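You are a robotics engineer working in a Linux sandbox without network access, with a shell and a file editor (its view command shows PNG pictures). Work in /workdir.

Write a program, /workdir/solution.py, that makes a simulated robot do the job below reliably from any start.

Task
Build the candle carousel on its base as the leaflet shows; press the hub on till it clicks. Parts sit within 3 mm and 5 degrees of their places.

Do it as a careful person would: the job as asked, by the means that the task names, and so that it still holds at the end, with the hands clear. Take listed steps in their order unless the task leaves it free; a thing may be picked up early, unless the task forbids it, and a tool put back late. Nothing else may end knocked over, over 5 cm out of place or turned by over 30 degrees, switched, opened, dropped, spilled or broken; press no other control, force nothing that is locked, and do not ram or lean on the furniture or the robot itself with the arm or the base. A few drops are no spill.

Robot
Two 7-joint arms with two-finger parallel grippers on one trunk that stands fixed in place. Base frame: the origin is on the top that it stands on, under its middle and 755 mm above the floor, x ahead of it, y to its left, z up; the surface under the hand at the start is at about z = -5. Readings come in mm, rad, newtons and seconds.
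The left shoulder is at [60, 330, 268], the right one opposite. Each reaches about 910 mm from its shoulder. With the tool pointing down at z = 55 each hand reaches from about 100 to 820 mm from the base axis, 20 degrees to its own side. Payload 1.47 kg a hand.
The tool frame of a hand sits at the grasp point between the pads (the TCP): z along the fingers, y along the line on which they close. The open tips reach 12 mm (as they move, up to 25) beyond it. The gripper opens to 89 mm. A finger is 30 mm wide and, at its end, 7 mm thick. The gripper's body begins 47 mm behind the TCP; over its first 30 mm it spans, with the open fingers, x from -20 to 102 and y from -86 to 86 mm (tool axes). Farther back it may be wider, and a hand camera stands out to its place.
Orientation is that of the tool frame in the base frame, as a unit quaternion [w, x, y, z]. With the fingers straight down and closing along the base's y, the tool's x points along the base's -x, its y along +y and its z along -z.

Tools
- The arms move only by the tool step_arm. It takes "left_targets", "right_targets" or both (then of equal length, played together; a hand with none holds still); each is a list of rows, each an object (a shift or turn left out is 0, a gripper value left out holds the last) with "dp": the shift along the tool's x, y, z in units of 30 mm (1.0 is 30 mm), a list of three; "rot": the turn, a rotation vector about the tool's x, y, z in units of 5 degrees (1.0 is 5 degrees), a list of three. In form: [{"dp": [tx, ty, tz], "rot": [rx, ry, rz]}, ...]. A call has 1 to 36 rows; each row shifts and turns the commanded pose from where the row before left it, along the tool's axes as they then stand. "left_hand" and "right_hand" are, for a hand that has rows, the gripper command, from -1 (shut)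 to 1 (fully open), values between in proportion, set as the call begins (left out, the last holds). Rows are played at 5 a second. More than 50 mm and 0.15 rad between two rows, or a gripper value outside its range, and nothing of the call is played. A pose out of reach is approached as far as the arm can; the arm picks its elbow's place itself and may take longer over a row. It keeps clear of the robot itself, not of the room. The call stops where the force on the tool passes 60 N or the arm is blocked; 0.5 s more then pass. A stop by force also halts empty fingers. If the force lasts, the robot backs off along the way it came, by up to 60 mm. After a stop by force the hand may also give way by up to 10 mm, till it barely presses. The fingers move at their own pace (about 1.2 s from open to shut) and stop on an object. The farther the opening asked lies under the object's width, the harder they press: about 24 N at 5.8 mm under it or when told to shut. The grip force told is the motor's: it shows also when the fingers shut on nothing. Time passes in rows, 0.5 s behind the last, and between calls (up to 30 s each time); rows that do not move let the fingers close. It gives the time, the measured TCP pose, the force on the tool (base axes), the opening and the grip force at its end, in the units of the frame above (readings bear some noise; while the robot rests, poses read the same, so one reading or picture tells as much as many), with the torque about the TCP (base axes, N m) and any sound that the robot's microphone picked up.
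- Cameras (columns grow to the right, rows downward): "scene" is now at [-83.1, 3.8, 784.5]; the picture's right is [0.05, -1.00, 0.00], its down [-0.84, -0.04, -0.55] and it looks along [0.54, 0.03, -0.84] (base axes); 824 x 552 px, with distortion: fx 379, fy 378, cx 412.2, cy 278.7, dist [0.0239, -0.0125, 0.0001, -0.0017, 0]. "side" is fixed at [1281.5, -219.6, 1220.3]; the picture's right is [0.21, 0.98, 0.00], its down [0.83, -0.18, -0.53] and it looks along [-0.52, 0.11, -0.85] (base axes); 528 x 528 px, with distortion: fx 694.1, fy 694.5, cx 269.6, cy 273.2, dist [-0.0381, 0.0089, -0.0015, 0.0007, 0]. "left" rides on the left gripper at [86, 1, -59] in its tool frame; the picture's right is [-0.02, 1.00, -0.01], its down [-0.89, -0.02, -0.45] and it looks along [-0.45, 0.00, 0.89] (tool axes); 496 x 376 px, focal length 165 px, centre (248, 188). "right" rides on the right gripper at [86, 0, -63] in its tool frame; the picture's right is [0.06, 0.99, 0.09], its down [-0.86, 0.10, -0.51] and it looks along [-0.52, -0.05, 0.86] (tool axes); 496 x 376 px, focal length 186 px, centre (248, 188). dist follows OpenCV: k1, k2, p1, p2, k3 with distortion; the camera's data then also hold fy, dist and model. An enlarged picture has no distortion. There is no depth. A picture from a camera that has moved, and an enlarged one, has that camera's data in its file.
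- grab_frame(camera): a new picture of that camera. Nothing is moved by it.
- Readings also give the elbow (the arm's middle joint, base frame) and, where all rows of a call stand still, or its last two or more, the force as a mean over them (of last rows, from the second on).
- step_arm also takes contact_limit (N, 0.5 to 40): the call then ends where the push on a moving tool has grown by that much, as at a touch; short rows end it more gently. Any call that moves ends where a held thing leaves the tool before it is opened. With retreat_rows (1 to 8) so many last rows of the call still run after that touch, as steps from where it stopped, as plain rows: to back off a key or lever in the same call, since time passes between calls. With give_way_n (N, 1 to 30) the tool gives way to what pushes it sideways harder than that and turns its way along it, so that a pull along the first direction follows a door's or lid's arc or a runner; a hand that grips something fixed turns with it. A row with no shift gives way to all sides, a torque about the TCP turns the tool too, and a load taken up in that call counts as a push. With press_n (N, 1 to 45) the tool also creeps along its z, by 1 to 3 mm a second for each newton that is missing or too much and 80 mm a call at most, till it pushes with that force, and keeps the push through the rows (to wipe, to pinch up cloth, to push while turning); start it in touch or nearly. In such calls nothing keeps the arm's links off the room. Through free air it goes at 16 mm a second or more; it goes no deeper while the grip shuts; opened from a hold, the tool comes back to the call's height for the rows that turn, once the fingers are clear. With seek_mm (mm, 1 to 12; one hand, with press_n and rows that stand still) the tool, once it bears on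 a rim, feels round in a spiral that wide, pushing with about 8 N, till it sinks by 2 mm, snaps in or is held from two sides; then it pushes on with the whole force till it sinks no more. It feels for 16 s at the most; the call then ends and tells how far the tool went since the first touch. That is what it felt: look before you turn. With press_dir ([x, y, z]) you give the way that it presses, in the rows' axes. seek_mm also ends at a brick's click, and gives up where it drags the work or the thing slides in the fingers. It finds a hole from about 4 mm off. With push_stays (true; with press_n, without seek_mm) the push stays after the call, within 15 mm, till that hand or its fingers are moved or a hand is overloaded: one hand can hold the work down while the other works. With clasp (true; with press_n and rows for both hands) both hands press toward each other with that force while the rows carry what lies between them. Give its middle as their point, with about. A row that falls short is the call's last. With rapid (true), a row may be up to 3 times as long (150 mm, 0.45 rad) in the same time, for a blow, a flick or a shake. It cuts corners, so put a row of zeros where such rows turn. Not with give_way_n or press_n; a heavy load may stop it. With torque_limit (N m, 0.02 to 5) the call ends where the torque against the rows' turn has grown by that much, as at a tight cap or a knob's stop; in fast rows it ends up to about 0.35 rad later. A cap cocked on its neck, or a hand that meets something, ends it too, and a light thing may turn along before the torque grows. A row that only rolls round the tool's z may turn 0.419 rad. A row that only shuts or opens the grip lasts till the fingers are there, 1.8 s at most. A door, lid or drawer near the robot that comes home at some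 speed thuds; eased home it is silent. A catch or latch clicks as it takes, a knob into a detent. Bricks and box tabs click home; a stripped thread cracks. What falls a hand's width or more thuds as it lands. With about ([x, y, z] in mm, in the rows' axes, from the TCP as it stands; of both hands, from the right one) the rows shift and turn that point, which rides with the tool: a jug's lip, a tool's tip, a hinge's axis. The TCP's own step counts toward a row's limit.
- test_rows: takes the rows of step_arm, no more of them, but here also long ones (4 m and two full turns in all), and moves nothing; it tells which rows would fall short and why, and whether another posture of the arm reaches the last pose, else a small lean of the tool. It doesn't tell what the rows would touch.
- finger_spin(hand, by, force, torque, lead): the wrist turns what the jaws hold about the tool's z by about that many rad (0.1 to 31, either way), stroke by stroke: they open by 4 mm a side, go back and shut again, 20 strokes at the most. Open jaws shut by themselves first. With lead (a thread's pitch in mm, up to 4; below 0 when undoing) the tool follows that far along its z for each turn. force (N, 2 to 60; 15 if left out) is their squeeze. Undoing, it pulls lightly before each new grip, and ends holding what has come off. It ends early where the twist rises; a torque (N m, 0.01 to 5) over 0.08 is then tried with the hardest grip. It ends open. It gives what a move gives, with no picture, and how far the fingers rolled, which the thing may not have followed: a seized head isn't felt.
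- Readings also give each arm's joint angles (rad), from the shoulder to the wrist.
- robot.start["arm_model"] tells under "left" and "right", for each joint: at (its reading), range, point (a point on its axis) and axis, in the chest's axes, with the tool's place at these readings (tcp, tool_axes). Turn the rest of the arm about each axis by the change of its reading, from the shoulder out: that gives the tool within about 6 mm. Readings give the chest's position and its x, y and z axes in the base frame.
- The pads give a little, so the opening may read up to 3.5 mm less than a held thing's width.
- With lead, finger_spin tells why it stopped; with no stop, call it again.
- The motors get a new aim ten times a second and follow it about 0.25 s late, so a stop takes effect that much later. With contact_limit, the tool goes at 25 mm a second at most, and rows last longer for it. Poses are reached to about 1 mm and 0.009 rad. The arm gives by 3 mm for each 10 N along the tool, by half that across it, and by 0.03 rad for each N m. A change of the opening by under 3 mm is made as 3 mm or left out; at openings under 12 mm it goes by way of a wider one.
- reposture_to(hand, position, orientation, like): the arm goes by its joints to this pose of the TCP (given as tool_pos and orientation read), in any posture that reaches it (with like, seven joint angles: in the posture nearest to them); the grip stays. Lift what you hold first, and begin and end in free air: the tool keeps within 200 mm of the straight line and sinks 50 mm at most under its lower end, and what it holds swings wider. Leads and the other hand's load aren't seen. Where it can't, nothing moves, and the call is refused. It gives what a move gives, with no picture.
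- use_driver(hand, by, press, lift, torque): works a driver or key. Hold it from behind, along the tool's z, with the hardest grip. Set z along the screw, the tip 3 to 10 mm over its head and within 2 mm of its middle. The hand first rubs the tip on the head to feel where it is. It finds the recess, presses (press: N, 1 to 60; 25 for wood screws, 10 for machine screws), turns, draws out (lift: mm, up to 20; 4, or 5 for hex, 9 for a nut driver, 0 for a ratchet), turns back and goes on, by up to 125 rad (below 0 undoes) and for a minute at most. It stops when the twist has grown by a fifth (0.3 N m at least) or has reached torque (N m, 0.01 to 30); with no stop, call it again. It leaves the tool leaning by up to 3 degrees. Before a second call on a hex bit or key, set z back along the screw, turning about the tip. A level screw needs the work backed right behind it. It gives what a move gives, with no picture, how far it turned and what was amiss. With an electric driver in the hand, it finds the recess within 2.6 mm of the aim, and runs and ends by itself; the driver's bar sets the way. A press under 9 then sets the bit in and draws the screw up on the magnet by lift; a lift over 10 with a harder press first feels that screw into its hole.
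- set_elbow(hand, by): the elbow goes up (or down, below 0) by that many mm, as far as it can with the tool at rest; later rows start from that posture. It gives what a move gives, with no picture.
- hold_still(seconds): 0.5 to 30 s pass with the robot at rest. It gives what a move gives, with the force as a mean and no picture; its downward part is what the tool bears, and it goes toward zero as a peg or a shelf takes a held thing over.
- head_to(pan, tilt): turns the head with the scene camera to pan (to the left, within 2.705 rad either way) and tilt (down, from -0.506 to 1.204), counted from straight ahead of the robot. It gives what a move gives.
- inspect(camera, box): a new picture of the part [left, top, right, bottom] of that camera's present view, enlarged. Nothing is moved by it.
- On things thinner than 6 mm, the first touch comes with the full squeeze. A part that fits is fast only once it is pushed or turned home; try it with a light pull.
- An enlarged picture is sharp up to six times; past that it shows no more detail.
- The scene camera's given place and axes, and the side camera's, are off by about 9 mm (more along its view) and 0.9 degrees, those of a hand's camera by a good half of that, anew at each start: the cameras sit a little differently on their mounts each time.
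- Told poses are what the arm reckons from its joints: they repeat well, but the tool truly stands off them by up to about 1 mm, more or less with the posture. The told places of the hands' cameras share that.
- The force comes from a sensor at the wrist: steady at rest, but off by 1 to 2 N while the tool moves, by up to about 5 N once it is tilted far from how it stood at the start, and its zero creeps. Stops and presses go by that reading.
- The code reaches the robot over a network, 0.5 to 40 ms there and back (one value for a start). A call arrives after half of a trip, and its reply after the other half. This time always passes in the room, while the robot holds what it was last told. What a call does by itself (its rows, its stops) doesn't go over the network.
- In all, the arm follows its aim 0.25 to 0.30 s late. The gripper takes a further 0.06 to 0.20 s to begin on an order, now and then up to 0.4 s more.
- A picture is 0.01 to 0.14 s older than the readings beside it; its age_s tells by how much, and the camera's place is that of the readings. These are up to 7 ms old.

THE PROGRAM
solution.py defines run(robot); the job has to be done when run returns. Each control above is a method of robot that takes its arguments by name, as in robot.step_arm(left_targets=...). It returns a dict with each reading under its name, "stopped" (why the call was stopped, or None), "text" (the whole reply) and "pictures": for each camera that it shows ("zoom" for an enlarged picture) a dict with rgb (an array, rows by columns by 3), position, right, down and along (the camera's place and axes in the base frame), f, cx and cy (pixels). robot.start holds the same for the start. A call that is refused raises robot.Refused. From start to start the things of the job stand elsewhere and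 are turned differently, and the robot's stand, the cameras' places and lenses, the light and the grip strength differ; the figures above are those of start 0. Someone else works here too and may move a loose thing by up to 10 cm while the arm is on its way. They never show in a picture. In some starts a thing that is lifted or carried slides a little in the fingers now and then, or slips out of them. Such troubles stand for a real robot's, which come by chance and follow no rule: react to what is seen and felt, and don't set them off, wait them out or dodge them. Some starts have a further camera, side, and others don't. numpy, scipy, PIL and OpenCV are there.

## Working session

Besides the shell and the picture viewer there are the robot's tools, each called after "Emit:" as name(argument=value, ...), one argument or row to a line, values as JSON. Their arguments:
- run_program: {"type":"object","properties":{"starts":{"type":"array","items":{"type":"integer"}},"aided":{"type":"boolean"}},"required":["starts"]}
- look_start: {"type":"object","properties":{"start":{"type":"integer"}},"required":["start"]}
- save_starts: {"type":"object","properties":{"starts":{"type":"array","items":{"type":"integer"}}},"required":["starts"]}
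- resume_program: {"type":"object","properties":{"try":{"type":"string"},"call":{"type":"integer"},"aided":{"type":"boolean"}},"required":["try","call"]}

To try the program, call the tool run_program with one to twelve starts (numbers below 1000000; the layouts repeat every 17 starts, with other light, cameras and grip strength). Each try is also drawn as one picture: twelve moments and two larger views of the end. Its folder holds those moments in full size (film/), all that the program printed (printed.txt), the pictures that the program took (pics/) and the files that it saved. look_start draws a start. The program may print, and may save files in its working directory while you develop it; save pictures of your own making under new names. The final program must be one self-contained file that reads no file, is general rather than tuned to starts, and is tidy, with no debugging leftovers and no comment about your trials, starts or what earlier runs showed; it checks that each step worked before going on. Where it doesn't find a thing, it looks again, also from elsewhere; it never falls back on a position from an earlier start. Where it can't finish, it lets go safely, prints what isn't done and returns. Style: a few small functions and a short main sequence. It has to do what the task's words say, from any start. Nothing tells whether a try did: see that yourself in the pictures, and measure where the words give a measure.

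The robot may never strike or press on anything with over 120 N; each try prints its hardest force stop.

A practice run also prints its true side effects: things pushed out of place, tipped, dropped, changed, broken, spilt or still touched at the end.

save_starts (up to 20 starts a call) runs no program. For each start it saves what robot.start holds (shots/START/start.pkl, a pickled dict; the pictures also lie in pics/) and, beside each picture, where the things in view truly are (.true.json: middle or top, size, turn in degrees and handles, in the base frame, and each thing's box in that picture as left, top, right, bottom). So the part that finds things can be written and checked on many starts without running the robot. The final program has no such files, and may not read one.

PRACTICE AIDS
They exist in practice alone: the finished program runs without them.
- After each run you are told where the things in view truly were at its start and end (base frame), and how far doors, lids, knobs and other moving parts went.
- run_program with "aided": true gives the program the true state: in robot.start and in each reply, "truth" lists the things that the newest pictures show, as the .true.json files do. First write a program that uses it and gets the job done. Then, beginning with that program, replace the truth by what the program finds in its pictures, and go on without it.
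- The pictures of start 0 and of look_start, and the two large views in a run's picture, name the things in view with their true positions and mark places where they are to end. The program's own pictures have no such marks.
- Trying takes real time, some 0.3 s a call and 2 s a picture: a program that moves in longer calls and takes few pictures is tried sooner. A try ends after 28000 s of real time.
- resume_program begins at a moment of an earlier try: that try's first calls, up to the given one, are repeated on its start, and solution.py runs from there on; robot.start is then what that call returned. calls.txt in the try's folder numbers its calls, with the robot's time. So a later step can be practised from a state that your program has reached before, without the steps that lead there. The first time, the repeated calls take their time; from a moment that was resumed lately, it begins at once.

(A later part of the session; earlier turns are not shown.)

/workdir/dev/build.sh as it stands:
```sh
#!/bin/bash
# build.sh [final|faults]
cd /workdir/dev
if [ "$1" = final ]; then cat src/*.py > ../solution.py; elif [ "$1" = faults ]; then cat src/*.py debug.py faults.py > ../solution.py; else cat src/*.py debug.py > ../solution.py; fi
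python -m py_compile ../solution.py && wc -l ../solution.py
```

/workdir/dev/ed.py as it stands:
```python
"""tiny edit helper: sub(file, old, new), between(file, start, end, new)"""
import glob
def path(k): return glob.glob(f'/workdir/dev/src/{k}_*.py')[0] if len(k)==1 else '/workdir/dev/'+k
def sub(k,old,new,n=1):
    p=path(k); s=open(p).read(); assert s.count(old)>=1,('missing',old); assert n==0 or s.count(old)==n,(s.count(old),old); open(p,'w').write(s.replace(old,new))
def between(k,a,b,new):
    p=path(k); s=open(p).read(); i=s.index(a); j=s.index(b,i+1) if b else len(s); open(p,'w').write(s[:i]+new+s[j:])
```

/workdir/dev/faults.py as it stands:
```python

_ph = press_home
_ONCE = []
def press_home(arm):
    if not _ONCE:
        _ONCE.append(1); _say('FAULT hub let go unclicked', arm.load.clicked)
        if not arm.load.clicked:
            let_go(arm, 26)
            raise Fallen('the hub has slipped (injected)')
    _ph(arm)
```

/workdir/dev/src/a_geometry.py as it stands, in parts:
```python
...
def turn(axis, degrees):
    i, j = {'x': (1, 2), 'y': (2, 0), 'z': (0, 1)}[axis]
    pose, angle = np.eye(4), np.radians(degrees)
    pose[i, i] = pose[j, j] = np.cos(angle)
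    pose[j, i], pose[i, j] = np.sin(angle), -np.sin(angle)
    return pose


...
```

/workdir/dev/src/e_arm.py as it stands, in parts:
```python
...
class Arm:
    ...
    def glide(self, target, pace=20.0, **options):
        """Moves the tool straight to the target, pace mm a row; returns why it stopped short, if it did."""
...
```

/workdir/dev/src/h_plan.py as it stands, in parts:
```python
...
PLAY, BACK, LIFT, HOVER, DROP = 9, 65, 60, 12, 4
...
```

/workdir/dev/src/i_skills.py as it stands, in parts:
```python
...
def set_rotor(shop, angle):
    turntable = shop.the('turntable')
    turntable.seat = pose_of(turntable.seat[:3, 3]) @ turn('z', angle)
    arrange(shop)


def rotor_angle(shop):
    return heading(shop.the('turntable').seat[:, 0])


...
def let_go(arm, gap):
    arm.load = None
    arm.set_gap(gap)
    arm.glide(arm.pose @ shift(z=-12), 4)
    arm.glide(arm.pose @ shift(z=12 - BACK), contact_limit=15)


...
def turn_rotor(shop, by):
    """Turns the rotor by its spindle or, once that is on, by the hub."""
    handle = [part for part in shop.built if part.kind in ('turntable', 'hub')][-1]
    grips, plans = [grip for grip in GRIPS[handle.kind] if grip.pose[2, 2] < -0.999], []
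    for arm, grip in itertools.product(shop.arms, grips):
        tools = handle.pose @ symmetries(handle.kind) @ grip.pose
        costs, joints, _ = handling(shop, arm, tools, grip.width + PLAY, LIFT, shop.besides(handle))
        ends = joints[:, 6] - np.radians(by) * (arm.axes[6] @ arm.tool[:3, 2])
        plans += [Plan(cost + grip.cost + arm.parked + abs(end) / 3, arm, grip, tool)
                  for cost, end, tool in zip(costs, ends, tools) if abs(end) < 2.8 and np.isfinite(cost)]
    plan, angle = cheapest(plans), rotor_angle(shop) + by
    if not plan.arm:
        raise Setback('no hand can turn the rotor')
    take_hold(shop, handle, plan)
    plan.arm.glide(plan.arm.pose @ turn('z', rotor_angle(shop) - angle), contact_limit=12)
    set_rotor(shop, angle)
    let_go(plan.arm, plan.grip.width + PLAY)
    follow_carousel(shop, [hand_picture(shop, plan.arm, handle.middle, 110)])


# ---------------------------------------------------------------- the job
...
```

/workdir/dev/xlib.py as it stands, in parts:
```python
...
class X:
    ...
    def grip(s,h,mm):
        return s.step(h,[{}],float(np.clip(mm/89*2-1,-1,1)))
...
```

```bash
cd /workdir/dev; python - <<'EOF'
from ed import *
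sub('i', """    plan.arm.glide(plan.arm.pose @ turn('z', rotor_angle(shop) - angle), contact_limit=12)
    set_rotor(shop, angle)
    let_go(plan.arm, plan.grip.width + PLAY)
""", """    try:
        plan.arm.glide(plan.arm.pose @ turn('z', rotor_angle(shop) - angle), contact_limit=12)
    finally:
        let_go(plan.arm, plan.grip.width + PLAY)
    set_rotor(shop, angle)
""")
EOF
./build.sh; df -h /workdir | tail -1; du -sh /workdir/runs
```

```text
2251 ../solution.py
/dev/vda        252G   25G   57G  31% /
23G	/workdir/runs
```

Emit:
run_program(
  starts=[382,383,384,385,386,387,388,389],
)

```text
start 382: the program ran to its end; ended at 1484 s after 998 calls; force stops 0; side effects: none; picture: runs/053_start382/film.png
truly, at the start (base frame, mm): carousel base middle [464.0, -225.0, 27.0], turned 64.0 degrees; carousel turntable middle [479.0, 188.0, 71.0], turned -44.0 degrees; carousel fir middle [475.0, -85.0, 39.0], turned -25.0 degrees; carousel snowman middle [471.0, 2.0, 39.0], turned -178.0 degrees; tealight middle [535.0, -96.0, 14.0], turned -50.0 degrees; carousel post middle [385.0, -48.0, 68.0], turned -45.0 degrees; tealight middle [568.0, 20.0, 14.0], turned 135.0 degrees; carousel post middle [403.0, 20.0, 68.0], turned 75.0 degrees; carousel beam middle [610.0, -51.0, 16.0], turned 75.0 degrees; carousel vane middle [550.0, -424.0, 5.0], turned 80.0 degrees; carousel vane middle [397.0, -431.0, 20.0], turned -105.0 degrees; carousel vane middle [310.0, -408.0, 20.0], turned -105.0 degrees; carousel vane middle [447.0, -594.0, 20.0], turned -105.0 degrees; carousel vane middle [360.0, -571.0, 20.0], turned -105.0 degrees; carousel vane middle [273.0, -548.0, 20.0], turned -105.0 degrees; vane hub middle [591.0, 115.0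, 28.0], turned -153.0 degrees
truly, at the end (base frame, mm): carousel base middle [461.0, -225.0, 27.0], turned 64.0 degrees; carousel turntable middle [462.0, -225.0, 103.0], turned 64.0 degrees; carousel fir middle [447.0, -255.0, 72.0], turned -149.0 degrees; carousel snowman middle [477.0, -195.0, 67.0], turned -104.0 degrees; tealight middle [395.0, -192.0, 31.0], turned 74.0 degrees; carousel post middle [492.0, -162.0, 83.0], turned -176.0 degrees; tealight middle [528.0, -257.0, 31.0], turned 125.0 degrees; carousel post middle [431.0, -288.0, 83.0], turned 159.0 degrees; carousel beam middle [462.0, -225.0, 139.0], turned 64.0 degrees; carousel vane middle [534.0, -220.0, 173.0], turned 4.0 degrees; carousel vane middle [502.0, -285.0, 173.0], turned -56.0 degrees; carousel vane middle [422.0, -165.0, 173.0], turned 124.0 degrees; carousel vane middle [493.0, -160.0, 173.0], turned 64.0 degrees; carousel vane middle [431.0, -290.0, 173.0], turned -116.0 degrees; carousel vane middle [390.0, -230.0, 173.0], turned -176.0 degrees; vane hub middle [462.0, -225.0, 180.0], turned -56.0 degrees
Setback: the hub has slipped out of the fingers.
Setback: the fingers did not get the hub.
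Setback: the fingers met something on the way to the vane.
The carousel is built.
[998] END setbacks 3 real 2029s cpu 330s sim 1484.1

start 383: the program ran to its end; ended at 1149 s after 793 calls; force stops 0; side effects: none; picture: runs/053_start383/film.png
truly, at the start (base frame, mm): carousel base middle [381.0, -40.0, 32.0], turned 47.0 degrees; carousel turntable middle [84.0, 128.0, 76.0], turned 156.0 degrees; carousel fir middle [589.0, 3.0, 45.0], turned 2.0 degrees; carousel snowman middle [440.0, 152.0, 40.0], turned 172.0 degrees; tealight middle [493.0, 77.0, 19.0], turned 39.0 degrees; carousel post middle [244.0, -14.0, 70.0], turned -24.0 degrees; tealight middle [250.0, 179.0, 19.0], turned -36.0 degrees; carousel post middle [177.0, 52.0, 74.0], turned 161.0 degrees; carousel beam middle [315.0, 208.0, 21.0], turned -31.0 degrees; carousel vane middle [637.0, -87.0, 25.0], turned -41.0 degrees; carousel vane middle [578.0, -155.0, 25.0], turned -41.0 degrees; carousel vane middle [518.0, -222.0, 25.0], turned -41.0 degrees; carousel vane middle [746.0, -183.0, 25.0], turned -41.0 degrees; carousel vane middle [687.0, -251.0, 25.0], turned -41.0 degrees; carousel vane middle [627.0, -318.0, 25.0], turned -41.0 degrees; vane hub middle [245.0, 319.0, 33.0], turned 32.0 degrees
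truly, at the end (base frame, mm): carousel base middle [381.0, -40.0, 32.0], turned 47.0 degrees; carousel turntable middle [381.0, -39.0, 108.0], turned -134.0 degrees; carousel fir middle [405.0, -15.0, 78.0], turned 166.0 degrees; carousel snowman middle [357.0, -64.0, 73.0], turned 64.0 degrees; tealight middle [435.0, -90.0, 36.0], turned -64.0 degrees; carousel post middle [429.0, 11.0, 88.0], turned 71.0 degrees; tealight middle [327.0, 11.0, 36.0], turned 52.0 degrees; carousel post middle [333.0, -91.0, 88.0], turned 111.0 degrees; carousel beam middle [381.0, -40.0, 144.0], turned -133.0 degrees; carousel vane middle [361.0, 30.0, 178.0], turned 107.0 degrees; carousel vane middle [402.0, -108.0, 178.0], turned -73.0 degrees; carousel vane middle [311.0, -22.0, 178.0], turned 167.0 degrees; carousel vane middle [431.0, 13.0, 178.0], turned 47.0 degrees; carousel vane middle [452.0, -56.0, 178.0], turned -13.0 degrees; carousel vane middle [332.0, -92.0, 178.0], turned -133.0 degrees; vane hub middle [381.0, -39.0, 185.0], turned 107.0 degrees
The carousel is built.
[793] END setbacks 0 real 1608s cpu 239s sim 1148.8

start 384: the program ran to its end; ended at 1426 s after 906 calls; force stops 0; side effects: none; picture: runs/053_start384/film.png
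truly, at the start (base frame, mm): carousel base middle [485.0, -84.0, 35.0], turned 29.0 degrees; carousel turntable middle [307.0, 222.0, 79.0], turned -40.0 degrees; carousel fir middle [655.0, -86.0, 47.0], turned -66.0 degrees; carousel snowman middle [477.0, 63.0, 23.0], turned -136.0 degrees; tealight middle [518.0, 107.0, 22.0], turned 122.0 degrees; carousel post middle [375.0, 28.0, 76.0], turned 91.0 degrees; tealight middle [434.0, 202.0, 22.0], turned 177.0 degrees; carousel post middle [357.0, 95.0, 76.0], turned 105.0 degrees; carousel beam middle [572.0, 120.0, 24.0], turned -105.0 degrees; carousel vane middle [679.0, -195.0, 16.0], turned 126.0 degrees; carousel vane middle [575.0, -299.0, 28.0], turned -75.0 degrees; carousel vane middle [381.0, -402.0, 8.0], turned 39.0 degrees; carousel vane middle [699.0, -416.0, 28.0], turned -75.0 degrees; carousel vane middle [612.0, -439.0, 28.0], turned -75.0 degrees; carousel vane middle [525.0, -462.0, 28.0], turned -75.0 degrees; vane hub middle [528.0, 336.0, 36.0], turned -174.0 degrees
truly, at the end (base frame, mm): carousel base middle [485.0, -84.0, 35.0], turned 29.0 degrees; carousel turntable middle [485.0, -84.0, 111.0], turned -150.0 degrees; carousel fir middle [515.0, -68.0, 80.0], turned 53.0 degrees; carousel snowman middle [456.0, -101.0, 75.0], turned -14.0 degrees; tealight middle [450.0, -19.0, 39.0], turned -120.0 degrees; carousel post middle [424.0, -118.0, 91.0], turned -99.0 degrees; tealight middle [521.0, -149.0, 39.0], turned 38.0 degrees; carousel post middle [547.0, -50.0, 91.0], turned -96.0 degrees; carousel beam middle [486.0, -85.0, 147.0], turned 29.0 degrees; carousel vane middle [424.0, -47.0, 181.0], turned 149.0 degrees; carousel vane middle [547.0, -122.0, 181.0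], turned -31.0 degrees; carousel vane middle [548.0, -50.0, 181.0], turned 29.0 degrees; carousel vane middle [422.0, -119.0, 181.0], turned -151.0 degrees; carousel vane middle [487.0, -12.0, 181.0], turned 89.0 degrees; carousel vane middle [484.0, -156.0, 181.0], turned -91.0 degrees; vane hub middle [485.0, -84.0, 188.0], turned 29.0 degrees
The carousel is built.
[906] END setbacks 0 real 2103s cpu 442s sim 1425.7

start 385: the program ran to its end; ended at 1177 s after 806 calls; force stops 0; side effects: none; picture: runs/053_start385/film.png
truly, at the start (base frame, mm): carousel base middle [437.0, -79.0, 32.0], turned 111.0 degrees; carousel turntable middle [193.0, 221.0, 76.0], turned -147.0 degrees; carousel fir middle [329.0, 35.0, 44.0], turned -140.0 degrees; carousel snowman middle [305.0, 131.0, 44.0], turned 119.0 degrees; tealight middle [383.0, 150.0, 19.0], turned 172.0 degrees; carousel post middle [277.0, 36.0, 73.0], turned 119.0 degrees; tealight middle [341.0, 207.0, 19.0], turned -165.0 degrees; carousel post middle [243.0, 97.0, 73.0], turned 115.0 degrees; carousel beam middle [439.0, 182.0, 21.0], turned 97.0 degrees; carousel vane middle [667.0, -149.0, 10.0], turned -116.0 degrees; carousel vane middle [550.0, -233.0, 25.0], turned -61.0 degrees; carousel vane middle [471.0, -276.0, 25.0], turned -61.0 degrees; carousel vane middle [699.0, -317.0, 25.0], turned -61.0 degrees; carousel vane middle [620.0, -360.0, 25.0], turned -61.0 degrees; carousel vane middle [541.0, -403.0, 25.0], turned -61.0 degrees; vane hub middle [334.0, 340.0, 33.0], turned -168.0 degrees
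truly, at the end (base frame, mm): carousel base middle [435.0, -80.0, 32.0], turned 111.0 degrees; carousel turntable middle [435.0, -79.0, 108.0], turned -69.0 degrees; carousel fir middle [424.0, -48.0, 77.0], turned -18.0 degrees; carousel snowman middle [447.0, -111.0, 72.0], turned 80.0 degrees; tealight middle [365.0, -106.0, 36.0], turned 33.0 degrees; carousel post middle [410.0, -14.0, 88.0], turned 76.0 degrees; tealight middle [504.0, -53.0, 36.0], turned -114.0 degrees; carousel post middle [460.0, -145.0, 88.0], turned 21.0 degrees; carousel beam middle [436.0, -80.0, 144.0], turned 111.0 degrees; carousel vane middle [390.0, -135.0, 178.0], turned -129.0 degrees; carousel vane middle [506.0, -91.0, 178.0], turned -9.0 degrees; carousel vane middle [364.0, -68.0, 178.0], turned 171.0 degrees; carousel vane middle [461.0, -147.0, 178.0], turned -69.0 degrees; carousel vane middle [410.0, -12.0, 178.0], turned 111.0 degrees; carousel vane middle [481.0, -24.0, 178.0], turned 51.0 degrees; vane hub middle [435.0, -79.0, 185.0], turned -129.0 degrees
The carousel is built.
[806] END setbacks 0 real 1728s cpu 287s sim 1177.1

start 386: the program ran to its end; ended at 1147 s after 779 calls; force stops 0; side effects: none; picture: runs/053_start386/film.png
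truly, at the start (base frame, mm): carousel base middle [441.0, -67.0, 30.0], turned 137.0 degrees; carousel turntable middle [189.0, 139.0, 74.0], turned 177.0 degrees; carousel fir middle [309.0, 108.0, 43.0], turned -133.0 degrees; carousel snowman middle [549.0, 68.0, 38.0], turned -35.0 degrees; tealight middle [380.0, 164.0, 17.0], turned 111.0 degrees; carousel post middle [270.0, 24.0, 72.0], turned 129.0 degrees; tealight middle [313.0, 203.0, 17.0], turned 137.0 degrees; carousel post middle [226.0, 79.0, 72.0], turned -26.0 degrees; carousel beam middle [415.0, 215.0, 19.0], turned -48.0 degrees; carousel vane middle [655.0, -138.0, 24.0], turned -51.0 degrees; carousel vane middle [585.0, -194.0, 24.0], turned -51.0 degrees; carousel vane middle [488.0, -244.0, 12.0], turned 10.0 degrees; carousel vane middle [781.0, -245.0, 12.0], turned -116.0 degrees; carousel vane middle [675.0, -308.0, 24.0], turned -51.0 degrees; carousel vane middle [605.0, -364.0, 24.0], turned -51.0 degrees; vane hub middle [249.0, 238.0, 31.0], turned -158.0 degrees
truly, at the end (base frame, mm): carousel base middle [442.0, -66.0, 30.0], turned 137.0 degrees; carousel turntable middle [442.0, -66.0, 106.0], turned 137.0 degrees; carousel fir middle [466.0, -90.0, 76.0], turned -149.0 degrees; carousel snowman middle [417.0, -43.0, 71.0], turned 53.0 degrees; tealight middle [392.0, -121.0, 35.0], turned -55.0 degrees; carousel post middle [391.0, -18.0, 86.0], turned 136.0 degrees; tealight middle [492.0, -13.0, 35.0], turned 41.0 degrees; carousel post middle [493.0, -114.0, 86.0], turned 56.0 degrees; carousel beam middle [443.0, -66.0, 142.0], turned -43.0 degrees; carousel vane middle [425.0, -136.0, 176.0], turned -104.0 degrees; carousel vane middle [494.0, -116.0, 176.0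], turned -44.0 degrees; carousel vane middle [390.0, -16.0, 176.0], turned 136.0 degrees; carousel vane middle [511.0, -46.0, 176.0], turned 16.0 degrees; carousel vane middle [459.0, 4.0, 176.0], turned 76.0 degrees; carousel vane middle [373.0, -86.0, 176.0], turned -164.0 degrees; vane hub middle [442.0, -66.0, 184.0], turned 76.0 degrees
The carousel is built.
[779] END setbacks 0 real 1686s cpu 272s sim 1147.0

start 387: the program ran to its end; ended at 1327 s after 876 calls; force stops 0; side effects: none; picture: runs/053_start387/film.png
truly, at the start (base frame, mm): carousel base middle [544.0, -364.0, 32.0], turned 85.0 degrees; carousel turntable middle [495.0, 41.0, 76.0], turned -141.0 degrees; carousel fir middle [482.0, -93.0, 20.0], turned 180.0 degrees; carousel snowman middle [604.0, -198.0, 40.0], turned 149.0 degrees; tealight middle [598.0, -130.0, 19.0], turned -36.0 degrees; carousel post middle [443.0, -146.0, 74.0], turned 81.0 degrees; tealight middle [625.0, -26.0, 19.0], turned -50.0 degrees; carousel post middle [454.0, -77.0, 74.0], turned -134.0 degrees; carousel beam middle [671.0, -132.0, 21.0], turned -111.0 degrees; carousel vane middle [582.0, -540.0, 25.0], turned -99.0 degrees; carousel vane middle [493.0, -526.0, 25.0], turned -99.0 degrees; carousel vane middle [404.0, -511.0, 25.0], turned -99.0 degrees; carousel vane middle [559.0, -683.0, 25.0], turned -99.0 degrees; carousel vane middle [470.0, -669.0, 25.0], turned -99.0 degrees; carousel vane middle [381.0, -654.0, 25.0], turned -99.0 degrees; vane hub middle [703.0, 36.0, 33.0], turned -162.0 degrees
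truly, at the end (base frame, mm): carousel base middle [544.0, -364.0, 32.0], turned 85.0 degrees; carousel turntable middle [545.0, -364.0, 108.0], turned -95.0 degrees; carousel fir middle [548.0, -330.0, 78.0], turned -66.0 degrees; carousel snowman middle [542.0, -398.0, 73.0], turned 65.0 degrees; tealight middle [618.0, -370.0, 36.0], turned -144.0 degrees; carousel post middle [539.0, -433.0, 88.0], turned -92.0 degrees; tealight middle [470.0, -358.0, 36.0], turned 74.0 degrees; carousel post middle [550.0, -294.0, 88.0], turned -110.0 degrees; carousel beam middle [545.0, -364.0, 144.0], turned 85.0 degrees; carousel vane middle [551.0, -292.0, 178.0], turned 85.0 degrees; carousel vane middle [539.0, -436.0, 178.0], turned -95.0 degrees; carousel vane middle [480.0, -395.0, 178.0], turned -155.0 degrees; carousel vane middle [610.0, -333.0, 178.0], turned 25.0 degrees; carousel vane middle [486.0, -323.0, 178.0], turned 145.0 degrees; carousel vane middle [604.0, -405.0, 178.0], turned -35.0 degrees; vane hub middle [545.0, -364.0, 185.0], turned -95.0 degrees
The carousel is built.
[876] END setbacks 0 real 1870s cpu 301s sim 1327.2

start 388: the program ran to its end; ended at 1277 s after 830 calls; force stops 0; side effects: none; picture: runs/053_start388/film.png
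truly, at the start (base frame, mm): carousel base middle [520.0, -91.0, 33.0], turned 109.0 degrees; carousel turntable middle [350.0, 239.0, 77.0], turned -130.0 degrees; carousel fir middle [434.0, 59.0, 45.0], turned 164.0 degrees; carousel snowman middle [528.0, 60.0, 40.0], turned -180.0 degrees; tealight middle [510.0, 149.0, 20.0], turned 29.0 degrees; carousel post middle [394.0, 52.0, 74.0], turned -32.0 degrees; tealight middle [479.0, 211.0, 20.0], turned 9.0 degrees; carousel post middle [378.0, 120.0, 74.0], turned 15.0 degrees; carousel beam middle [594.0, 155.0, 22.0], turned 103.0 degrees; carousel vane middle [679.0, -52.0, 12.0], turned 109.0 degrees; carousel vane middle [584.0, -281.0, 26.0], turned -77.0 degrees; carousel vane middle [496.0, -301.0, 26.0], turned -77.0 degrees; carousel vane middle [758.0, -374.0, 11.0], turned -105.0 degrees; carousel vane middle [617.0, -422.0, 26.0], turned -77.0 degrees; carousel vane middle [531.0, -415.0, 24.0], turned 60.0 degrees; vane hub middle [532.0, 336.0, 34.0], turned 124.0 degrees
truly, at the end (base frame, mm): carousel base middle [520.0, -90.0, 33.0], turned 109.0 degrees; carousel turntable middle [521.0, -90.0, 109.0], turned -70.0 degrees; carousel fir middle [509.0, -58.0, 78.0], turned -87.0 degrees; carousel snowman middle [532.0, -122.0, 73.0], turned -134.0 degrees; tealight middle [451.0, -114.0, 37.0], turned -106.0 degrees; carousel post middle [498.0, -24.0, 89.0], turned 15.0 degrees; tealight middle [590.0, -66.0, 37.0], turned -21.0 degrees; carousel post middle [543.0, -157.0, 89.0], turned 146.0 degrees; carousel beam middle [521.0, -90.0, 145.0], turned 109.0 degrees; carousel vane middle [544.0, -158.0, 179.0], turned -71.0 degrees; carousel vane middle [497.0, -22.0, 179.0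], turned 109.0 degrees; carousel vane middle [474.0, -145.0, 179.0], turned -131.0 degrees; carousel vane middle [568.0, -35.0, 179.0], turned 49.0 degrees; carousel vane middle [450.0, -76.0, 179.0], turned 169.0 degrees; carousel vane middle [591.0, -103.0, 179.0], turned -11.0 degrees; vane hub middle [521.0, -90.0, 186.0], turned 109.0 degrees
Setback: the hub has slipped out of the fingers.
The carousel is built.
[830] END setbacks 1 real 1814s cpu 296s sim 1276.9

start 389: the simulator could not run this start; take another
```

```bash
cd /workdir/runs; ls -d 053_*; ls 053_start389 2>/dev/null | head; grep -n -B8 -A22 'hub has slipped' 053_start382/trace.txt | cut -c1-190; for d in 053_*; do echo -n "$d snaps "; grep -c 'heard: snap' $d/trace.txt; done
```

```text
053_start382
053_start383
053_start384
053_start385
053_start386
053_start387
053_start388
80-[477]   in hand s0.85 [0.77, 0.77] contact moved [ 0.41 -0.02 -0.05] rot [ 0.3 -0.2  0.1] lean 12 q [ 0.86  0.72  0.04  1.24  0.18  1.07 -1.22]
81-[477]   misfit beam 0.67 [1.6 0.2 0.5] tilt 0.5
82-[483]   misfit beam 0.72 [0.1 0.1 0.4] tilt 3.3
83-[483] confirm beam True [0.75, 0.68]
84-[491] study hub [590.6 114.8  28.2] ypr[26.7 -0.1 -0.1] s0.89 -> hub [590.6 114.9  27.9] ypr[26.7 -0.2  0. ] s0.91 4.1s
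85-[491] plan 5.0 left at[ 0.  0. 27.] spin/roll/pitch[-0.  0. 12.] early0.0 lean12 0.4s
86-[499] held hub [590.9 115.3  28.3] ypr[26.7 -0.1  0. ] s0.91 gap 16.8 off [ 0.8 -0.4  0.6] q [ 0.48  0.63 -0.03  1.69 -0.22  0.92  2.11]
87-[504]    ! step_arm stopped in row 2 (left hand): the held thing left the tool; the commanded pose is now the measured one
88:Setback: the hub has slipped out of the fingers.
89-[537] study hub [593.7 112.2  27.2] ypr[26.6 -0.4 -0.4] s0.91 -> hub [593.2 115.5  27.7] ypr[26.5  0.  -0.1] s0.90 4.8s
90-[537] plan 5.2 left at[ 0.  0. 27.] spin/roll/pitch[ -0.   0. -12.] early0.0 lean12 0.4s
91-Setback: the fingers did not get the hub.
92-[555] study hub [593.  115.1  28.1] ypr[26.5 -0.1 -0.1] s0.90 -> hub [537.4 104.3  27.5] ypr[24.2 -0.   0. ] s0.90 3.7s
93-[555] plan 5.5 left at[ 0.  0. 27.] spin/roll/pitch[-20.   0.  12.] early0.0 lean12 0.4s
94-[564] held hub [537.5 104.4  28.1] ypr[24.2 -0.2  0. ] s0.90 gap 16.8 off [0.5 0.8 0.3] q [ 0.34  0.5   0.03  1.9   0.24  0.84 -2.16]
95-[568]   in hand s0.91 [0.81] contact moved [ 0.35  0.3  -0.2 ] rot [ 0.1  0.6 -0. ] lean 12 q [ 0.34  0.4   0.03  1.87  0.22  0.97 -2.13]
96-[576]   in hand s0.78 [0.67, 0.83] contact moved [-0.89 -0.26  1.4 ] rot [-0.1 -0.2 -0.2] lean 12 q [ 0.98  0.61 -0.01  1.25 -0.09  1.11  0.48]
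97-[579]     down 4 free [-0.3   0.19 -0.33] F [-0.5 -0.4  2.3]
98-[582]   in hand s0.82 [0.67, 0.85] contact moved [ 0.14  0.36 -0.26] rot [ 0.1 -0.  -0.1] lean 12 q [ 0.98  0.62 -0.01  1.31 -0.1   1.03  0.49]
99-[583]    ! step_arm heard: snap
100-[589] confirm hub True [0.89, 0.87]
101-[600] study vane [ 399.8 -433.9   16.5] ypr[-105.     2.3    1.7] s0.85 -> vane [ 397.5 -431.    19.9] ypr[-104.9    3.2    1.2] s0.87 3.2s
102-[600] plan 7.1 right at[19.  0.  6.] spin/roll/pitch[-0.  0. 15.] early0.0 lean18 0.7s
103-[610] held vane [ 397.2 -431.1   20. ] ypr[-105.     3.2    1.3] s0.87 gap 11.9 off [-0.4 -0.8  0.2] q [-0.36  0.02  0.01  2.64  0.62  0.58 -2.2 ]
104-[614]   in hand s0.83 [0.8] contact moved [0.04 0.01 0.27] rot [ 0.1 -0.4  0.1] lean 19 q [-0.38 -0.16 -0.01  2.62  0.48  0.76 -2.06]
105-[623]   in hand s0.80 [0.73, 0.73] contact moved [ 0.12 -0.05 -0.44] rot [-0.5 -0.1 -0.6] lean 16 q [-0.49  0.04  0.54  2.    0.21  1.29 -2.31]
106-[626]     down 4 stop [-0.36 -0.23  0.15] F [ 0.2 -0.8  1.6]
107-[629]   in hand s0.77 [0.67, 0.7] contact moved [ 0.03  0.59 -0.64] rot [-0.3  0.1 -0.6] lean 16 q [-0.48  0.07  0.54  2.04  0.19  1.22 -2.3 ]
108-[635] confirm vane True [0.71, 0.49]
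109-[643] study vane [ 454.2 -602.1   13.1] ypr[-105.3    2.1    0.7] s0.81 -> vane [ 447.1 -594.1   19.5] ypr[-104.9    3.3    1.1] s0.91 2.7s
110-[643] plan 6.2 right at[20.  0.  6.] spin/roll/pitch[-0.  0. -0.] early0.0 lean4 0.7s
053_start382 snaps 1
053_start383 snaps 1
053_start384 snaps 1
053_start385 snaps 1
053_start386 snaps 1
053_start387 snaps 1
053_start388 snaps 1
```

```bash
cd /workdir/dev; ./build.sh final; md5sum ../solution.py; awk 'length>120' ../solution.py | wc -l; grep -n "open(\|pickle\|truth\|imwrite\|DEV ONLY" ../solution.py; python -m pyflakes ../solution.py 2>/dev/null; grep -n '^\s*#' ../solution.py | grep -v -- '-----' | cut -c1-150; cp ../solution.py final_054.py
```

```text
2126 ../solution.py
245d36c26757a554125b2ab05141c29f  ../solution.py
0
285:# The ways each kind lies on a level top and propped on something, as (pitch, roll).
291:# The turn about its axis after which a kind looks the same; 0 for the round ones.
295:# The steps of the leaflet: the kind of part, what takes it, and its seats there.
306:# How far above its seat each kind begins to enter.
690:# The links as (link, from, to, radius), measured from the shoulder with all joints at zero.
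697:# The gripper's body and camera as (from, to, radius) in the tool frame.
832:        # The jolt of the click can pass for a blocked arm.
880:# How much more room is left while the cameras are not yet set right.
1396:# The opening to ask for where a full squeeze would crush the part.
1398:# The rim of a seat that the pads never meet, and that of one which a grip is not meant for.
1471:# How each kind may be let go over the mat, as (pitch, roll, height, cost); a leaning one tips over by itself.
```

Emit:
run_program(
  starts=[390,391,392,393,394,395,396,397],
)

```text
start 390: the program ran to its end; ended at 641 s after 376 calls; force stops 1, the hardest at 71 N; side effects: car snowman on the floor; picture: runs/054_start390/film.png
truly, at the start (base frame, mm): carousel base middle [569.0, -32.0, 32.0], turned 93.0 degrees; carousel turntable middle [442.0, 321.0, 76.0], turned 40.0 degrees; carousel fir middle [512.0, 133.0, 49.0], turned 100.0 degrees; carousel snowman middle [455.0, 245.0, 20.0], turned -92.0 degrees; tealight middle [575.0, 173.0, 18.0], turned -65.0 degrees; carousel post middle [443.0, 121.0, 73.0], turned 100.0 degrees; tealight middle [558.0, 267.0, 18.0], turned -63.0 degrees; carousel post middle [430.0, 190.0, 73.0], turned 101.0 degrees; carousel beam middle [644.0, 200.0, 21.0], turned -77.0 degrees; carousel vane middle [754.0, -183.0, 10.0], turned -125.0 degrees; carousel vane middle [616.0, -221.0, 25.0], turned -80.0 degrees; carousel vane middle [527.0, -237.0, 25.0], turned -80.0 degrees; carousel vane middle [750.0, -338.0, 13.0], turned -148.0 degrees; carousel vane middle [641.0, -364.0, 25.0], turned -80.0 degrees; carousel vane middle [505.0, -423.0, 10.0], turned -68.0 degrees; vane hub middle [607.0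, 338.0, 33.0], turned 62.0 degrees
truly, at the end (base frame, mm): carousel base middle [569.0, -32.0, 32.0], turned 93.0 degrees; carousel turntable middle [569.0, -32.0, 108.0], turned 93.0 degrees; carousel fir middle [512.0, 133.0, 49.0], turned 100.0 degrees; carousel snowman middle [468.0, -190.0, -707.0], turned -135.0 degrees; tealight middle [575.0, 173.0, 18.0], turned -65.0 degrees; carousel post middle [443.0, 121.0, 73.0], turned 100.0 degrees; tealight middle [559.0, 267.0, 18.0], turned -63.0 degrees; carousel post middle [430.0, 190.0, 73.0], turned 101.0 degrees; carousel beam middle [644.0, 200.0, 21.0], turned -77.0 degrees; carousel vane middle [754.0, -183.0, 10.0], turned -125.0 degrees; carousel vane middle [616.0, -221.0, 25.0], turned -80.0 degrees; carousel vane middle [527.0, -237.0, 25.0], turned -80.0 degrees; carousel vane middle [750.0, -338.0, 13.0], turned -148.0 degrees; carousel vane middle [641.0, -364.0, 25.0], turned -80.0 degrees; carousel vane middle [505.0, -423.0, 10.0], turned -68.0 degrees; vane hub middle [607.0, 338.0, 33.0], turned 62.0 degrees
Setback: stopped (right hand): the force on the tool passed its limit at 71 N (the readings are from after the stop); the commanded pose is now the measured one.
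Setback: the snowman has slipped out of the fingers.
Stopped: no loose snowman is to be seen. Not built in: snowman, fir, tealight, tealight, post, post, beam, hub, vane, vane, vane, vane, vane, vane.

start 391: the program ran to its end; ended at 1301 s after 880 calls; force stops 0; side effects: none; picture: runs/054_start391/film.png
truly, at the start (base frame, mm): carousel base middle [454.0, -78.0, 31.0], turned -59.0 degrees; carousel turntable middle [232.0, 214.0, 75.0], turned -160.0 degrees; carousel fir middle [386.0, 57.0, 48.0], turned 120.0 degrees; carousel snowman middle [351.0, 118.0, 43.0], turned 120.0 degrees; tealight middle [427.0, 168.0, 18.0], turned -51.0 degrees; carousel post middle [325.0, 22.0, 73.0], turned 120.0 degrees; tealight middle [374.0, 235.0, 18.0], turned 17.0 degrees; carousel post middle [290.0, 83.0, 73.0], turned 120.0 degrees; carousel beam middle [486.0, 179.0, 20.0], turned -60.0 degrees; carousel vane middle [683.0, -195.0, 25.0], turned -60.0 degrees; carousel vane middle [605.0, -240.0, 25.0], turned -60.0 degrees; carousel vane middle [493.0, -276.0, 13.0], turned -13.0 degrees; carousel vane middle [786.0, -271.0, 12.0], turned 135.0 degrees; carousel vane middle [678.0, -365.0, 25.0], turned -60.0 degrees; carousel vane middle [600.0, -411.0, 25.0], turned -60.0 degrees; vane hub middle [400.0, 341.0, 32.0], turned -91.0 degrees
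truly, at the end (base frame, mm): carousel base middle [454.0, -79.0, 31.0], turned -59.0 degrees; carousel turntable middle [455.0, -79.0, 107.0], turned -60.0 degrees; carousel fir middle [438.0, -50.0, 77.0], turned -105.0 degrees; carousel snowman middle [472.0, -108.0, 72.0], turned 56.0 degrees; tealight middle [518.0, -41.0, 36.0], turned -59.0 degrees; carousel post middle [419.0, -19.0, 87.0], turned -178.0 degrees; tealight middle [390.0, -116.0, 36.0], turned -115.0 degrees; carousel post middle [490.0, -139.0, 87.0], turned -136.0 degrees; carousel beam middle [455.0, -79.0, 143.0], turned -60.0 degrees; carousel vane middle [383.0, -79.0, 177.0], turned -180.0 degrees; carousel vane middle [492.0, -141.0, 177.0], turned -60.0 degrees; carousel vane middle [419.0, -16.0, 177.0], turned 120.0 degrees; carousel vane middle [490.0, -16.0, 177.0], turned 60.0 degrees; carousel vane middle [527.0, -78.0, 177.0], turned 0.0 degrees; carousel vane middle [419.0, -141.0, 177.0], turned -120.0 degrees; vane hub middle [455.0, -79.0, 185.0], turned 0.0 degrees
The carousel is built.

start 392: the program ran to its end; ended at 1196 s after 806 calls; force stops 0; side effects: none; picture: runs/054_start392/film.png
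truly, at the start (base frame, mm): carousel base middle [513.0, -173.0, 36.0], turned 81.0 degrees; carousel turntable middle [522.0, 174.0, 80.0], turned -180.0 degrees; carousel fir middle [542.0, -24.0, 48.0], turned 101.0 degrees; carousel snowman middle [502.0, 51.0, 43.0], turned -129.0 degrees; tealight middle [602.0, -1.0, 22.0], turned 107.0 degrees; carousel post middle [451.0, 10.0, 77.0], turned -43.0 degrees; tealight middle [618.0, 109.0, 22.0], turned -147.0 degrees; carousel post middle [461.0, 79.0, 77.0], turned 82.0 degrees; carousel beam middle [668.0, 40.0, 25.0], turned -101.0 degrees; carousel vane middle [595.0, -383.0, 29.0], turned -98.0 degrees; carousel vane middle [506.0, -370.0, 29.0], turned -98.0 degrees; carousel vane middle [417.0, -356.0, 29.0], turned -98.0 degrees; carousel vane middle [574.0, -526.0, 29.0], turned -98.0 degrees; carousel vane middle [485.0, -513.0, 29.0], turned -98.0 degrees; carousel vane middle [396.0, -500.0, 29.0], turned -98.0 degrees; vane hub middle [702.0, 238.0, 37.0], turned 161.0 degrees
truly, at the end (base frame, mm): carousel base middle [513.0, -173.0, 36.0], turned 81.0 degrees; carousel turntable middle [513.0, -173.0, 112.0], turned 81.0 degrees; carousel fir middle [507.0, -206.0, 81.0], turned 28.0 degrees; carousel snowman middle [518.0, -139.0, 76.0], turned -20.0 degrees; tealight middle [587.0, -184.0, 40.0], turned -101.0 degrees; carousel post middle [524.0, -104.0, 92.0], turned 115.0 degrees; tealight middle [440.0, -162.0, 40.0], turned 55.0 degrees; carousel post middle [503.0, -242.0, 92.0], turned -71.0 degrees; carousel beam middle [513.0, -172.0, 148.0], turned -99.0 degrees; carousel vane middle [569.0, -218.0, 181.0], turned -38.0 degrees; carousel vane middle [523.0, -102.0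, 181.0], turned 82.0 degrees; carousel vane middle [502.0, -244.0, 181.0], turned -98.0 degrees; carousel vane middle [580.0, -146.0, 181.0], turned 22.0 degrees; carousel vane middle [456.0, -128.0, 181.0], turned 142.0 degrees; carousel vane middle [446.0, -199.0, 181.0], turned -158.0 degrees; vane hub middle [513.0, -173.0, 189.0], turned 22.0 degrees
Setback: no grip suits the hub as it lies.
The carousel is built.

start 393: the program ran to its end; ended at 1174 s after 784 calls; force stops 0; side effects: none; picture: runs/054_start393/film.png
truly, at the start (base frame, mm): carousel base middle [502.0, -71.0, 33.0], turned -168.0 degrees; carousel turntable middle [435.0, 336.0, 77.0], turned -69.0 degrees; carousel fir middle [704.0, -76.0, 45.0], turned -145.0 degrees; carousel snowman middle [671.0, 32.0, 40.0], turned 131.0 degrees; tealight middle [570.0, 168.0, 19.0], turned 177.0 degrees; carousel post middle [422.0, 71.0, 74.0], turned 82.0 degrees; tealight middle [396.0, 182.0, 19.0], turned -98.0 degrees; carousel post middle [408.0, 140.0, 74.0], turned 28.0 degrees; carousel beam middle [611.0, 187.0, 22.0], turned 116.0 degrees; carousel vane middle [728.0, -212.0, 16.0], turned 122.0 degrees; carousel vane middle [606.0, -265.0, 26.0], turned -78.0 degrees; carousel vane middle [464.0, -314.0, 10.0], turned -79.0 degrees; carousel vane middle [724.0, -388.0, 26.0], turned -78.0 degrees; carousel vane middle [636.0, -407.0, 26.0], turned -78.0 degrees; carousel vane middle [548.0, -426.0, 26.0], turned -78.0 degrees; vane hub middle [584.0, 354.0, 34.0], turned -178.0 degrees
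truly, at the end (base frame, mm): carousel base middle [503.0, -72.0, 33.0], turned -168.0 degrees; carousel turntable middle [504.0, -72.0, 109.0], turned 12.0 degrees; carousel fir middle [471.0, -79.0, 78.0], turned -115.0 degrees; carousel snowman middle [537.0, -65.0, 73.0], turned 74.0 degrees; tealight middle [489.0, 0.0, 37.0], turned -112.0 degrees; carousel post middle [435.0, -86.0, 89.0], turned -162.0 degrees; tealight middle [518.0, -144.0, 37.0], turned -66.0 degrees; carousel post middle [572.0, -59.0, 89.0], turned -20.0 degrees; carousel beam middle [503.0, -72.0, 145.0], turned -169.0 degrees; carousel vane middle [527.0, -4.0, 179.0], turned 71.0 degrees; carousel vane middle [551.0, -127.0, 179.0], turned -49.0 degrees; carousel vane middle [481.0, -141.0, 179.0], turned -109.0 degrees; carousel vane middle [574.0, -59.0, 179.0], turned 11.0 degrees; carousel vane middle [456.0, -18.0, 179.0], turned 131.0 degrees; carousel vane middle [433.0, -86.0, 179.0], turned -169.0 degrees; vane hub middle [504.0, -72.0, 186.0], turned 131.0 degrees
The carousel is built.

start 394: the program ran to its end; ended at 1265 s after 826 calls; force stops 0; side effects: none; picture: runs/054_start394/film.png
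truly, at the start (base frame, mm): carousel base middle [463.0, -73.0, 27.0], turned 131.0 degrees; carousel turntable middle [205.0, 141.0, 71.0], turned -133.0 degrees; carousel fir middle [338.0, 44.0, 44.0], turned -160.0 degrees; carousel snowman middle [360.0, 95.0, 15.0], turned 87.0 degrees; tealight middle [367.0, 127.0, 14.0], turned 177.0 degrees; carousel post middle [276.0, -28.0, 65.0], turned 109.0 degrees; tealight middle [331.0, 169.0, 14.0], turned -50.0 degrees; carousel post middle [231.0, 77.0, 65.0], turned 32.0 degrees; carousel beam middle [431.0, 184.0, 16.0], turned -59.0 degrees; carousel vane middle [673.0, -154.0, 20.0], turned -50.0 degrees; carousel vane middle [604.0, -212.0, 20.0], turned -50.0 degrees; carousel vane middle [535.0, -269.0, 20.0], turned -50.0 degrees; carousel vane middle [765.0, -266.0, 18.0], turned 98.0 degrees; carousel vane middle [679.0, -322.0, 18.0], turned 72.0 degrees; carousel vane middle [628.0, -381.0, 18.0], turned 101.0 degrees; vane hub middle [309.0, 338.0, 28.0], turned 119.0 degrees
truly, at the end (base frame, mm): carousel base middle [464.0, -73.0, 27.0], turned 130.0 degrees; carousel turntable middle [464.0, -72.0, 103.0], turned 130.0 degrees; carousel fir middle [486.0, -98.0, 73.0], turned 163.0 degrees; carousel snowman middle [443.0, -47.0, 68.0], turned 11.0 degrees; tealight middle [520.0, -25.0, 31.0], turned -87.0 degrees; carousel post middle [509.0, -126.0, 83.0], turned -91.0 degrees; tealight middle [408.0, -120.0, 31.0], turned -165.0 degrees; carousel post middle [419.0, -19.0, 83.0], turned 34.0 degrees; carousel beam middle [465.0, -73.0, 139.0], turned -50.0 degrees; carousel vane middle [418.0, -18.0, 173.0], turned 130.0 degrees; carousel vane middle [535.0, -59.0, 173.0],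 turned 10.0 degrees; carousel vane middle [394.0, -85.0, 173.0], turned -170.0 degrees; carousel vane middle [440.0, -140.0, 173.0], turned -110.0 degrees; carousel vane middle [511.0, -127.0, 173.0], turned -50.0 degrees; carousel vane middle [488.0, -4.0, 173.0], turned 70.0 degrees; vane hub middle [464.0, -72.0, 180.0], turned -170.0 degrees
The carousel is built.

start 395: the program ran to its end; ended at 1440 s after 928 calls; force stops 0; side effects: none; picture: runs/054_start395/film.png
truly, at the start (base frame, mm): carousel base middle [515.0, -101.0, 35.0], turned 88.0 degrees; carousel turntable middle [351.0, 272.0, 79.0], turned -148.0 degrees; carousel fir middle [436.0, 49.0, 48.0], turned 8.0 degrees; carousel snowman middle [526.0, 95.0, 23.0], turned 120.0 degrees; tealight middle [675.0, -32.0, 18.0], turned 131.0 degrees; carousel post middle [395.0, 61.0, 77.0], turned 58.0 degrees; tealight middle [439.0, 214.0, 22.0], turned 3.0 degrees; carousel post middle [382.0, 129.0, 77.0], turned 100.0 degrees; carousel beam middle [600.0, 154.0, 24.0], turned 100.0 degrees; carousel vane middle [710.0, -205.0, 12.0], turned 100.0 degrees; carousel vane middle [569.0, -281.0, 28.0], turned -80.0 degrees; carousel vane middle [480.0, -297.0, 28.0], turned -80.0 degrees; carousel vane middle [705.0, -421.0, 16.0], turned 153.0 degrees; carousel vane middle [595.0, -424.0, 28.0], turned -80.0 degrees; carousel vane middle [506.0, -440.0, 28.0], turned -80.0 degrees; vane hub middle [512.0, 331.0, 36.0], turned 123.0 degrees
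truly, at the end (base frame, mm): carousel base middle [515.0, -101.0, 35.0], turned 88.0 degrees; carousel turntable middle [515.0, -101.0, 111.0], turned -91.0 degrees; carousel fir middle [516.0, -67.0, 81.0], turned 119.0 degrees; carousel snowman middle [515.0, -135.0, 76.0], turned -78.0 degrees; tealight middle [442.0, -99.0, 39.0], turned 94.0 degrees; carousel post middle [517.0, -31.0, 91.0], turned 13.0 degrees; tealight middle [589.0, -102.0, 39.0], turned -31.0 degrees; carousel post middle [513.0, -171.0, 91.0], turned -171.0 degrees; carousel beam middle [516.0, -101.0, 147.0], turned 89.0 degrees; carousel vane middle [579.0, -66.0, 181.0], turned 28.0 degrees; carousel vane middle [576.0, -139.0, 181.0], turned -32.0 degrees; carousel vane middle [517.0, -29.0, 181.0], turned 88.0 degrees; carousel vane middle [513.0, -173.0, 181.0], turned -92.0 degrees; carousel vane middle [452.0, -135.0, 181.0], turned -152.0 degrees; carousel vane middle [454.0, -63.0, 181.0], turned 148.0 degrees; vane hub middle [515.0, -101.0, 188.0], turned 28.0 degrees
Setback: the hub is no longer where it was.
The carousel is built.

start 396: the program ran to its end; ended at 1447 s after 947 calls; force stops 0; side effects: none; picture: runs/054_start396/film.png
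truly, at the start (base frame, mm): carousel base middle [516.0, -74.0, 32.0], turned -92.0 degrees; carousel turntable middle [501.0, 325.0, 76.0], turned 129.0 degrees; carousel fir middle [643.0, -148.0, 44.0], turned -161.0 degrees; carousel snowman middle [664.0, -52.0, 39.0], turned 133.0 degrees; tealight middle [579.0, 141.0, 18.0], turned 160.0 degrees; carousel post middle [423.0, 68.0, 70.0], turned -126.0 degrees; tealight middle [616.0, 264.0, 18.0], turned 81.0 degrees; carousel post middle [438.0, 162.0, 73.0], turned -83.0 degrees; carousel beam middle [662.0, 137.0, 18.0], turned 59.0 degrees; carousel vane middle [630.0, -279.0, 25.0], turned -91.0 degrees; carousel vane middle [540.0, -277.0, 25.0], turned -91.0 degrees; carousel vane middle [450.0, -276.0, 25.0], turned -91.0 degrees; carousel vane middle [627.0, -424.0, 25.0], turned -91.0 degrees; carousel vane middle [537.0, -422.0, 25.0], turned -91.0 degrees; carousel vane middle [447.0, -421.0, 25.0], turned -91.0 degrees; vane hub middle [677.0, 333.0, 33.0], turned -73.0 degrees
truly, at the end (base frame, mm): carousel base middle [517.0, -75.0, 32.0], turned -92.0 degrees; carousel turntable middle [517.0, -75.0, 108.0], turned -93.0 degrees; carousel fir middle [518.0, -41.0, 77.0], turned -38.0 degrees; carousel snowman middle [516.0, -109.0, 72.0], turned -78.0 degrees; tealight middle [590.0, -78.0, 36.0], turned -140.0 degrees; carousel post middle [519.0, -5.0, 88.0], turned -100.0 degrees; tealight middle [443.0, -72.0, 36.0], turned -168.0 degrees; carousel post middle [514.0, -144.0, 88.0], turned 105.0 degrees; carousel beam middle [517.0, -75.0, 144.0], turned -92.0 degrees; carousel vane middle [515.0, -147.0, 177.0], turned -92.0 degrees; carousel vane middle [456.0, -37.0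, 177.0], turned 148.0 degrees; carousel vane middle [578.0, -113.0, 177.0], turned -32.0 degrees; carousel vane middle [454.0, -109.0, 177.0], turned -152.0 degrees; carousel vane middle [520.0, -3.0, 177.0], turned 88.0 degrees; carousel vane middle [581.0, -41.0, 177.0], turned 28.0 degrees; vane hub middle [517.0, -75.0, 185.0], turned -92.0 degrees
Setback: the fir does not seem to sit right.
Setback: the fingers met something on the way to the fir.
Setback: the fingers met something on the way to the fir.
The carousel is built.

start 397: the program ran to its end; ended at 1305 s after 869 calls; force stops 0; side effects: none; picture: runs/054_start397/film.png
truly, at the start (base frame, mm): carousel base middle [531.0, -133.0, 32.0], turned -106.0 degrees; carousel turntable middle [524.0, 272.0, 76.0], turned 127.0 degrees; carousel fir middle [490.0, 49.0, 44.0], turned -62.0 degrees; carousel snowman middle [583.0, 113.0, 39.0], turned -175.0 degrees; tealight middle [586.0, 59.0, 18.0], turned -167.0 degrees; carousel post middle [449.0, 61.0, 73.0], turned 86.0 degrees; tealight middle [607.0, 154.0, 18.0], turned -140.0 degrees; carousel post middle [454.0, 131.0, 73.0], turned -36.0 degrees; carousel beam middle [662.0, 94.0, 21.0], turned -102.0 degrees; carousel vane middle [707.0, -171.0, 7.0], turned -120.0 degrees; carousel vane middle [530.0, -313.0, 25.0], turned -94.0 degrees; carousel vane middle [243.0, -316.0, 4.0], turned -34.0 degrees; carousel vane middle [631.0, -373.0, 13.0], turned -177.0 degrees; carousel vane middle [519.0, -457.0, 25.0], turned -94.0 degrees; carousel vane middle [430.0, -451.0, 25.0], turned -94.0 degrees; vane hub middle [670.0, 258.0, 33.0], turned 52.0 degrees
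truly, at the end (base frame, mm): carousel base middle [531.0, -133.0, 32.0], turned -106.0 degrees; carousel turntable middle [530.0, -133.0, 108.0], turned -106.0 degrees; carousel fir middle [540.0, -101.0, 77.0], turned 30.0 degrees; carousel snowman middle [521.0, -165.0, 72.0], turned -171.0 degrees; tealight middle [459.0, -113.0, 36.0], turned 24.0 degrees; carousel post middle [550.0, -66.0, 88.0], turned -132.0 degrees; tealight middle [601.0, -154.0, 36.0], turned -50.0 degrees; carousel post middle [511.0, -201.0, 88.0], turned 78.0 degrees; carousel beam middle [531.0, -134.0, 144.0], turned 74.0 degrees; carousel vane middle [461.0, -150.0, 178.0], turned -166.0 degrees; carousel vane middle [481.0, -81.0, 177.0], turned 134.0 degrees; carousel vane middle [600.0, -116.0, 178.0], turned 14.0 degrees; carousel vane middle [510.0, -202.0, 177.0], turned -106.0 degrees; carousel vane middle [580.0, -185.0, 178.0], turned -46.0 degrees; carousel vane middle [551.0, -64.0, 177.0], turned 74.0 degrees; vane hub middle [530.0, -133.0, 185.0], turned 134.0 degrees
The carousel is built.
```

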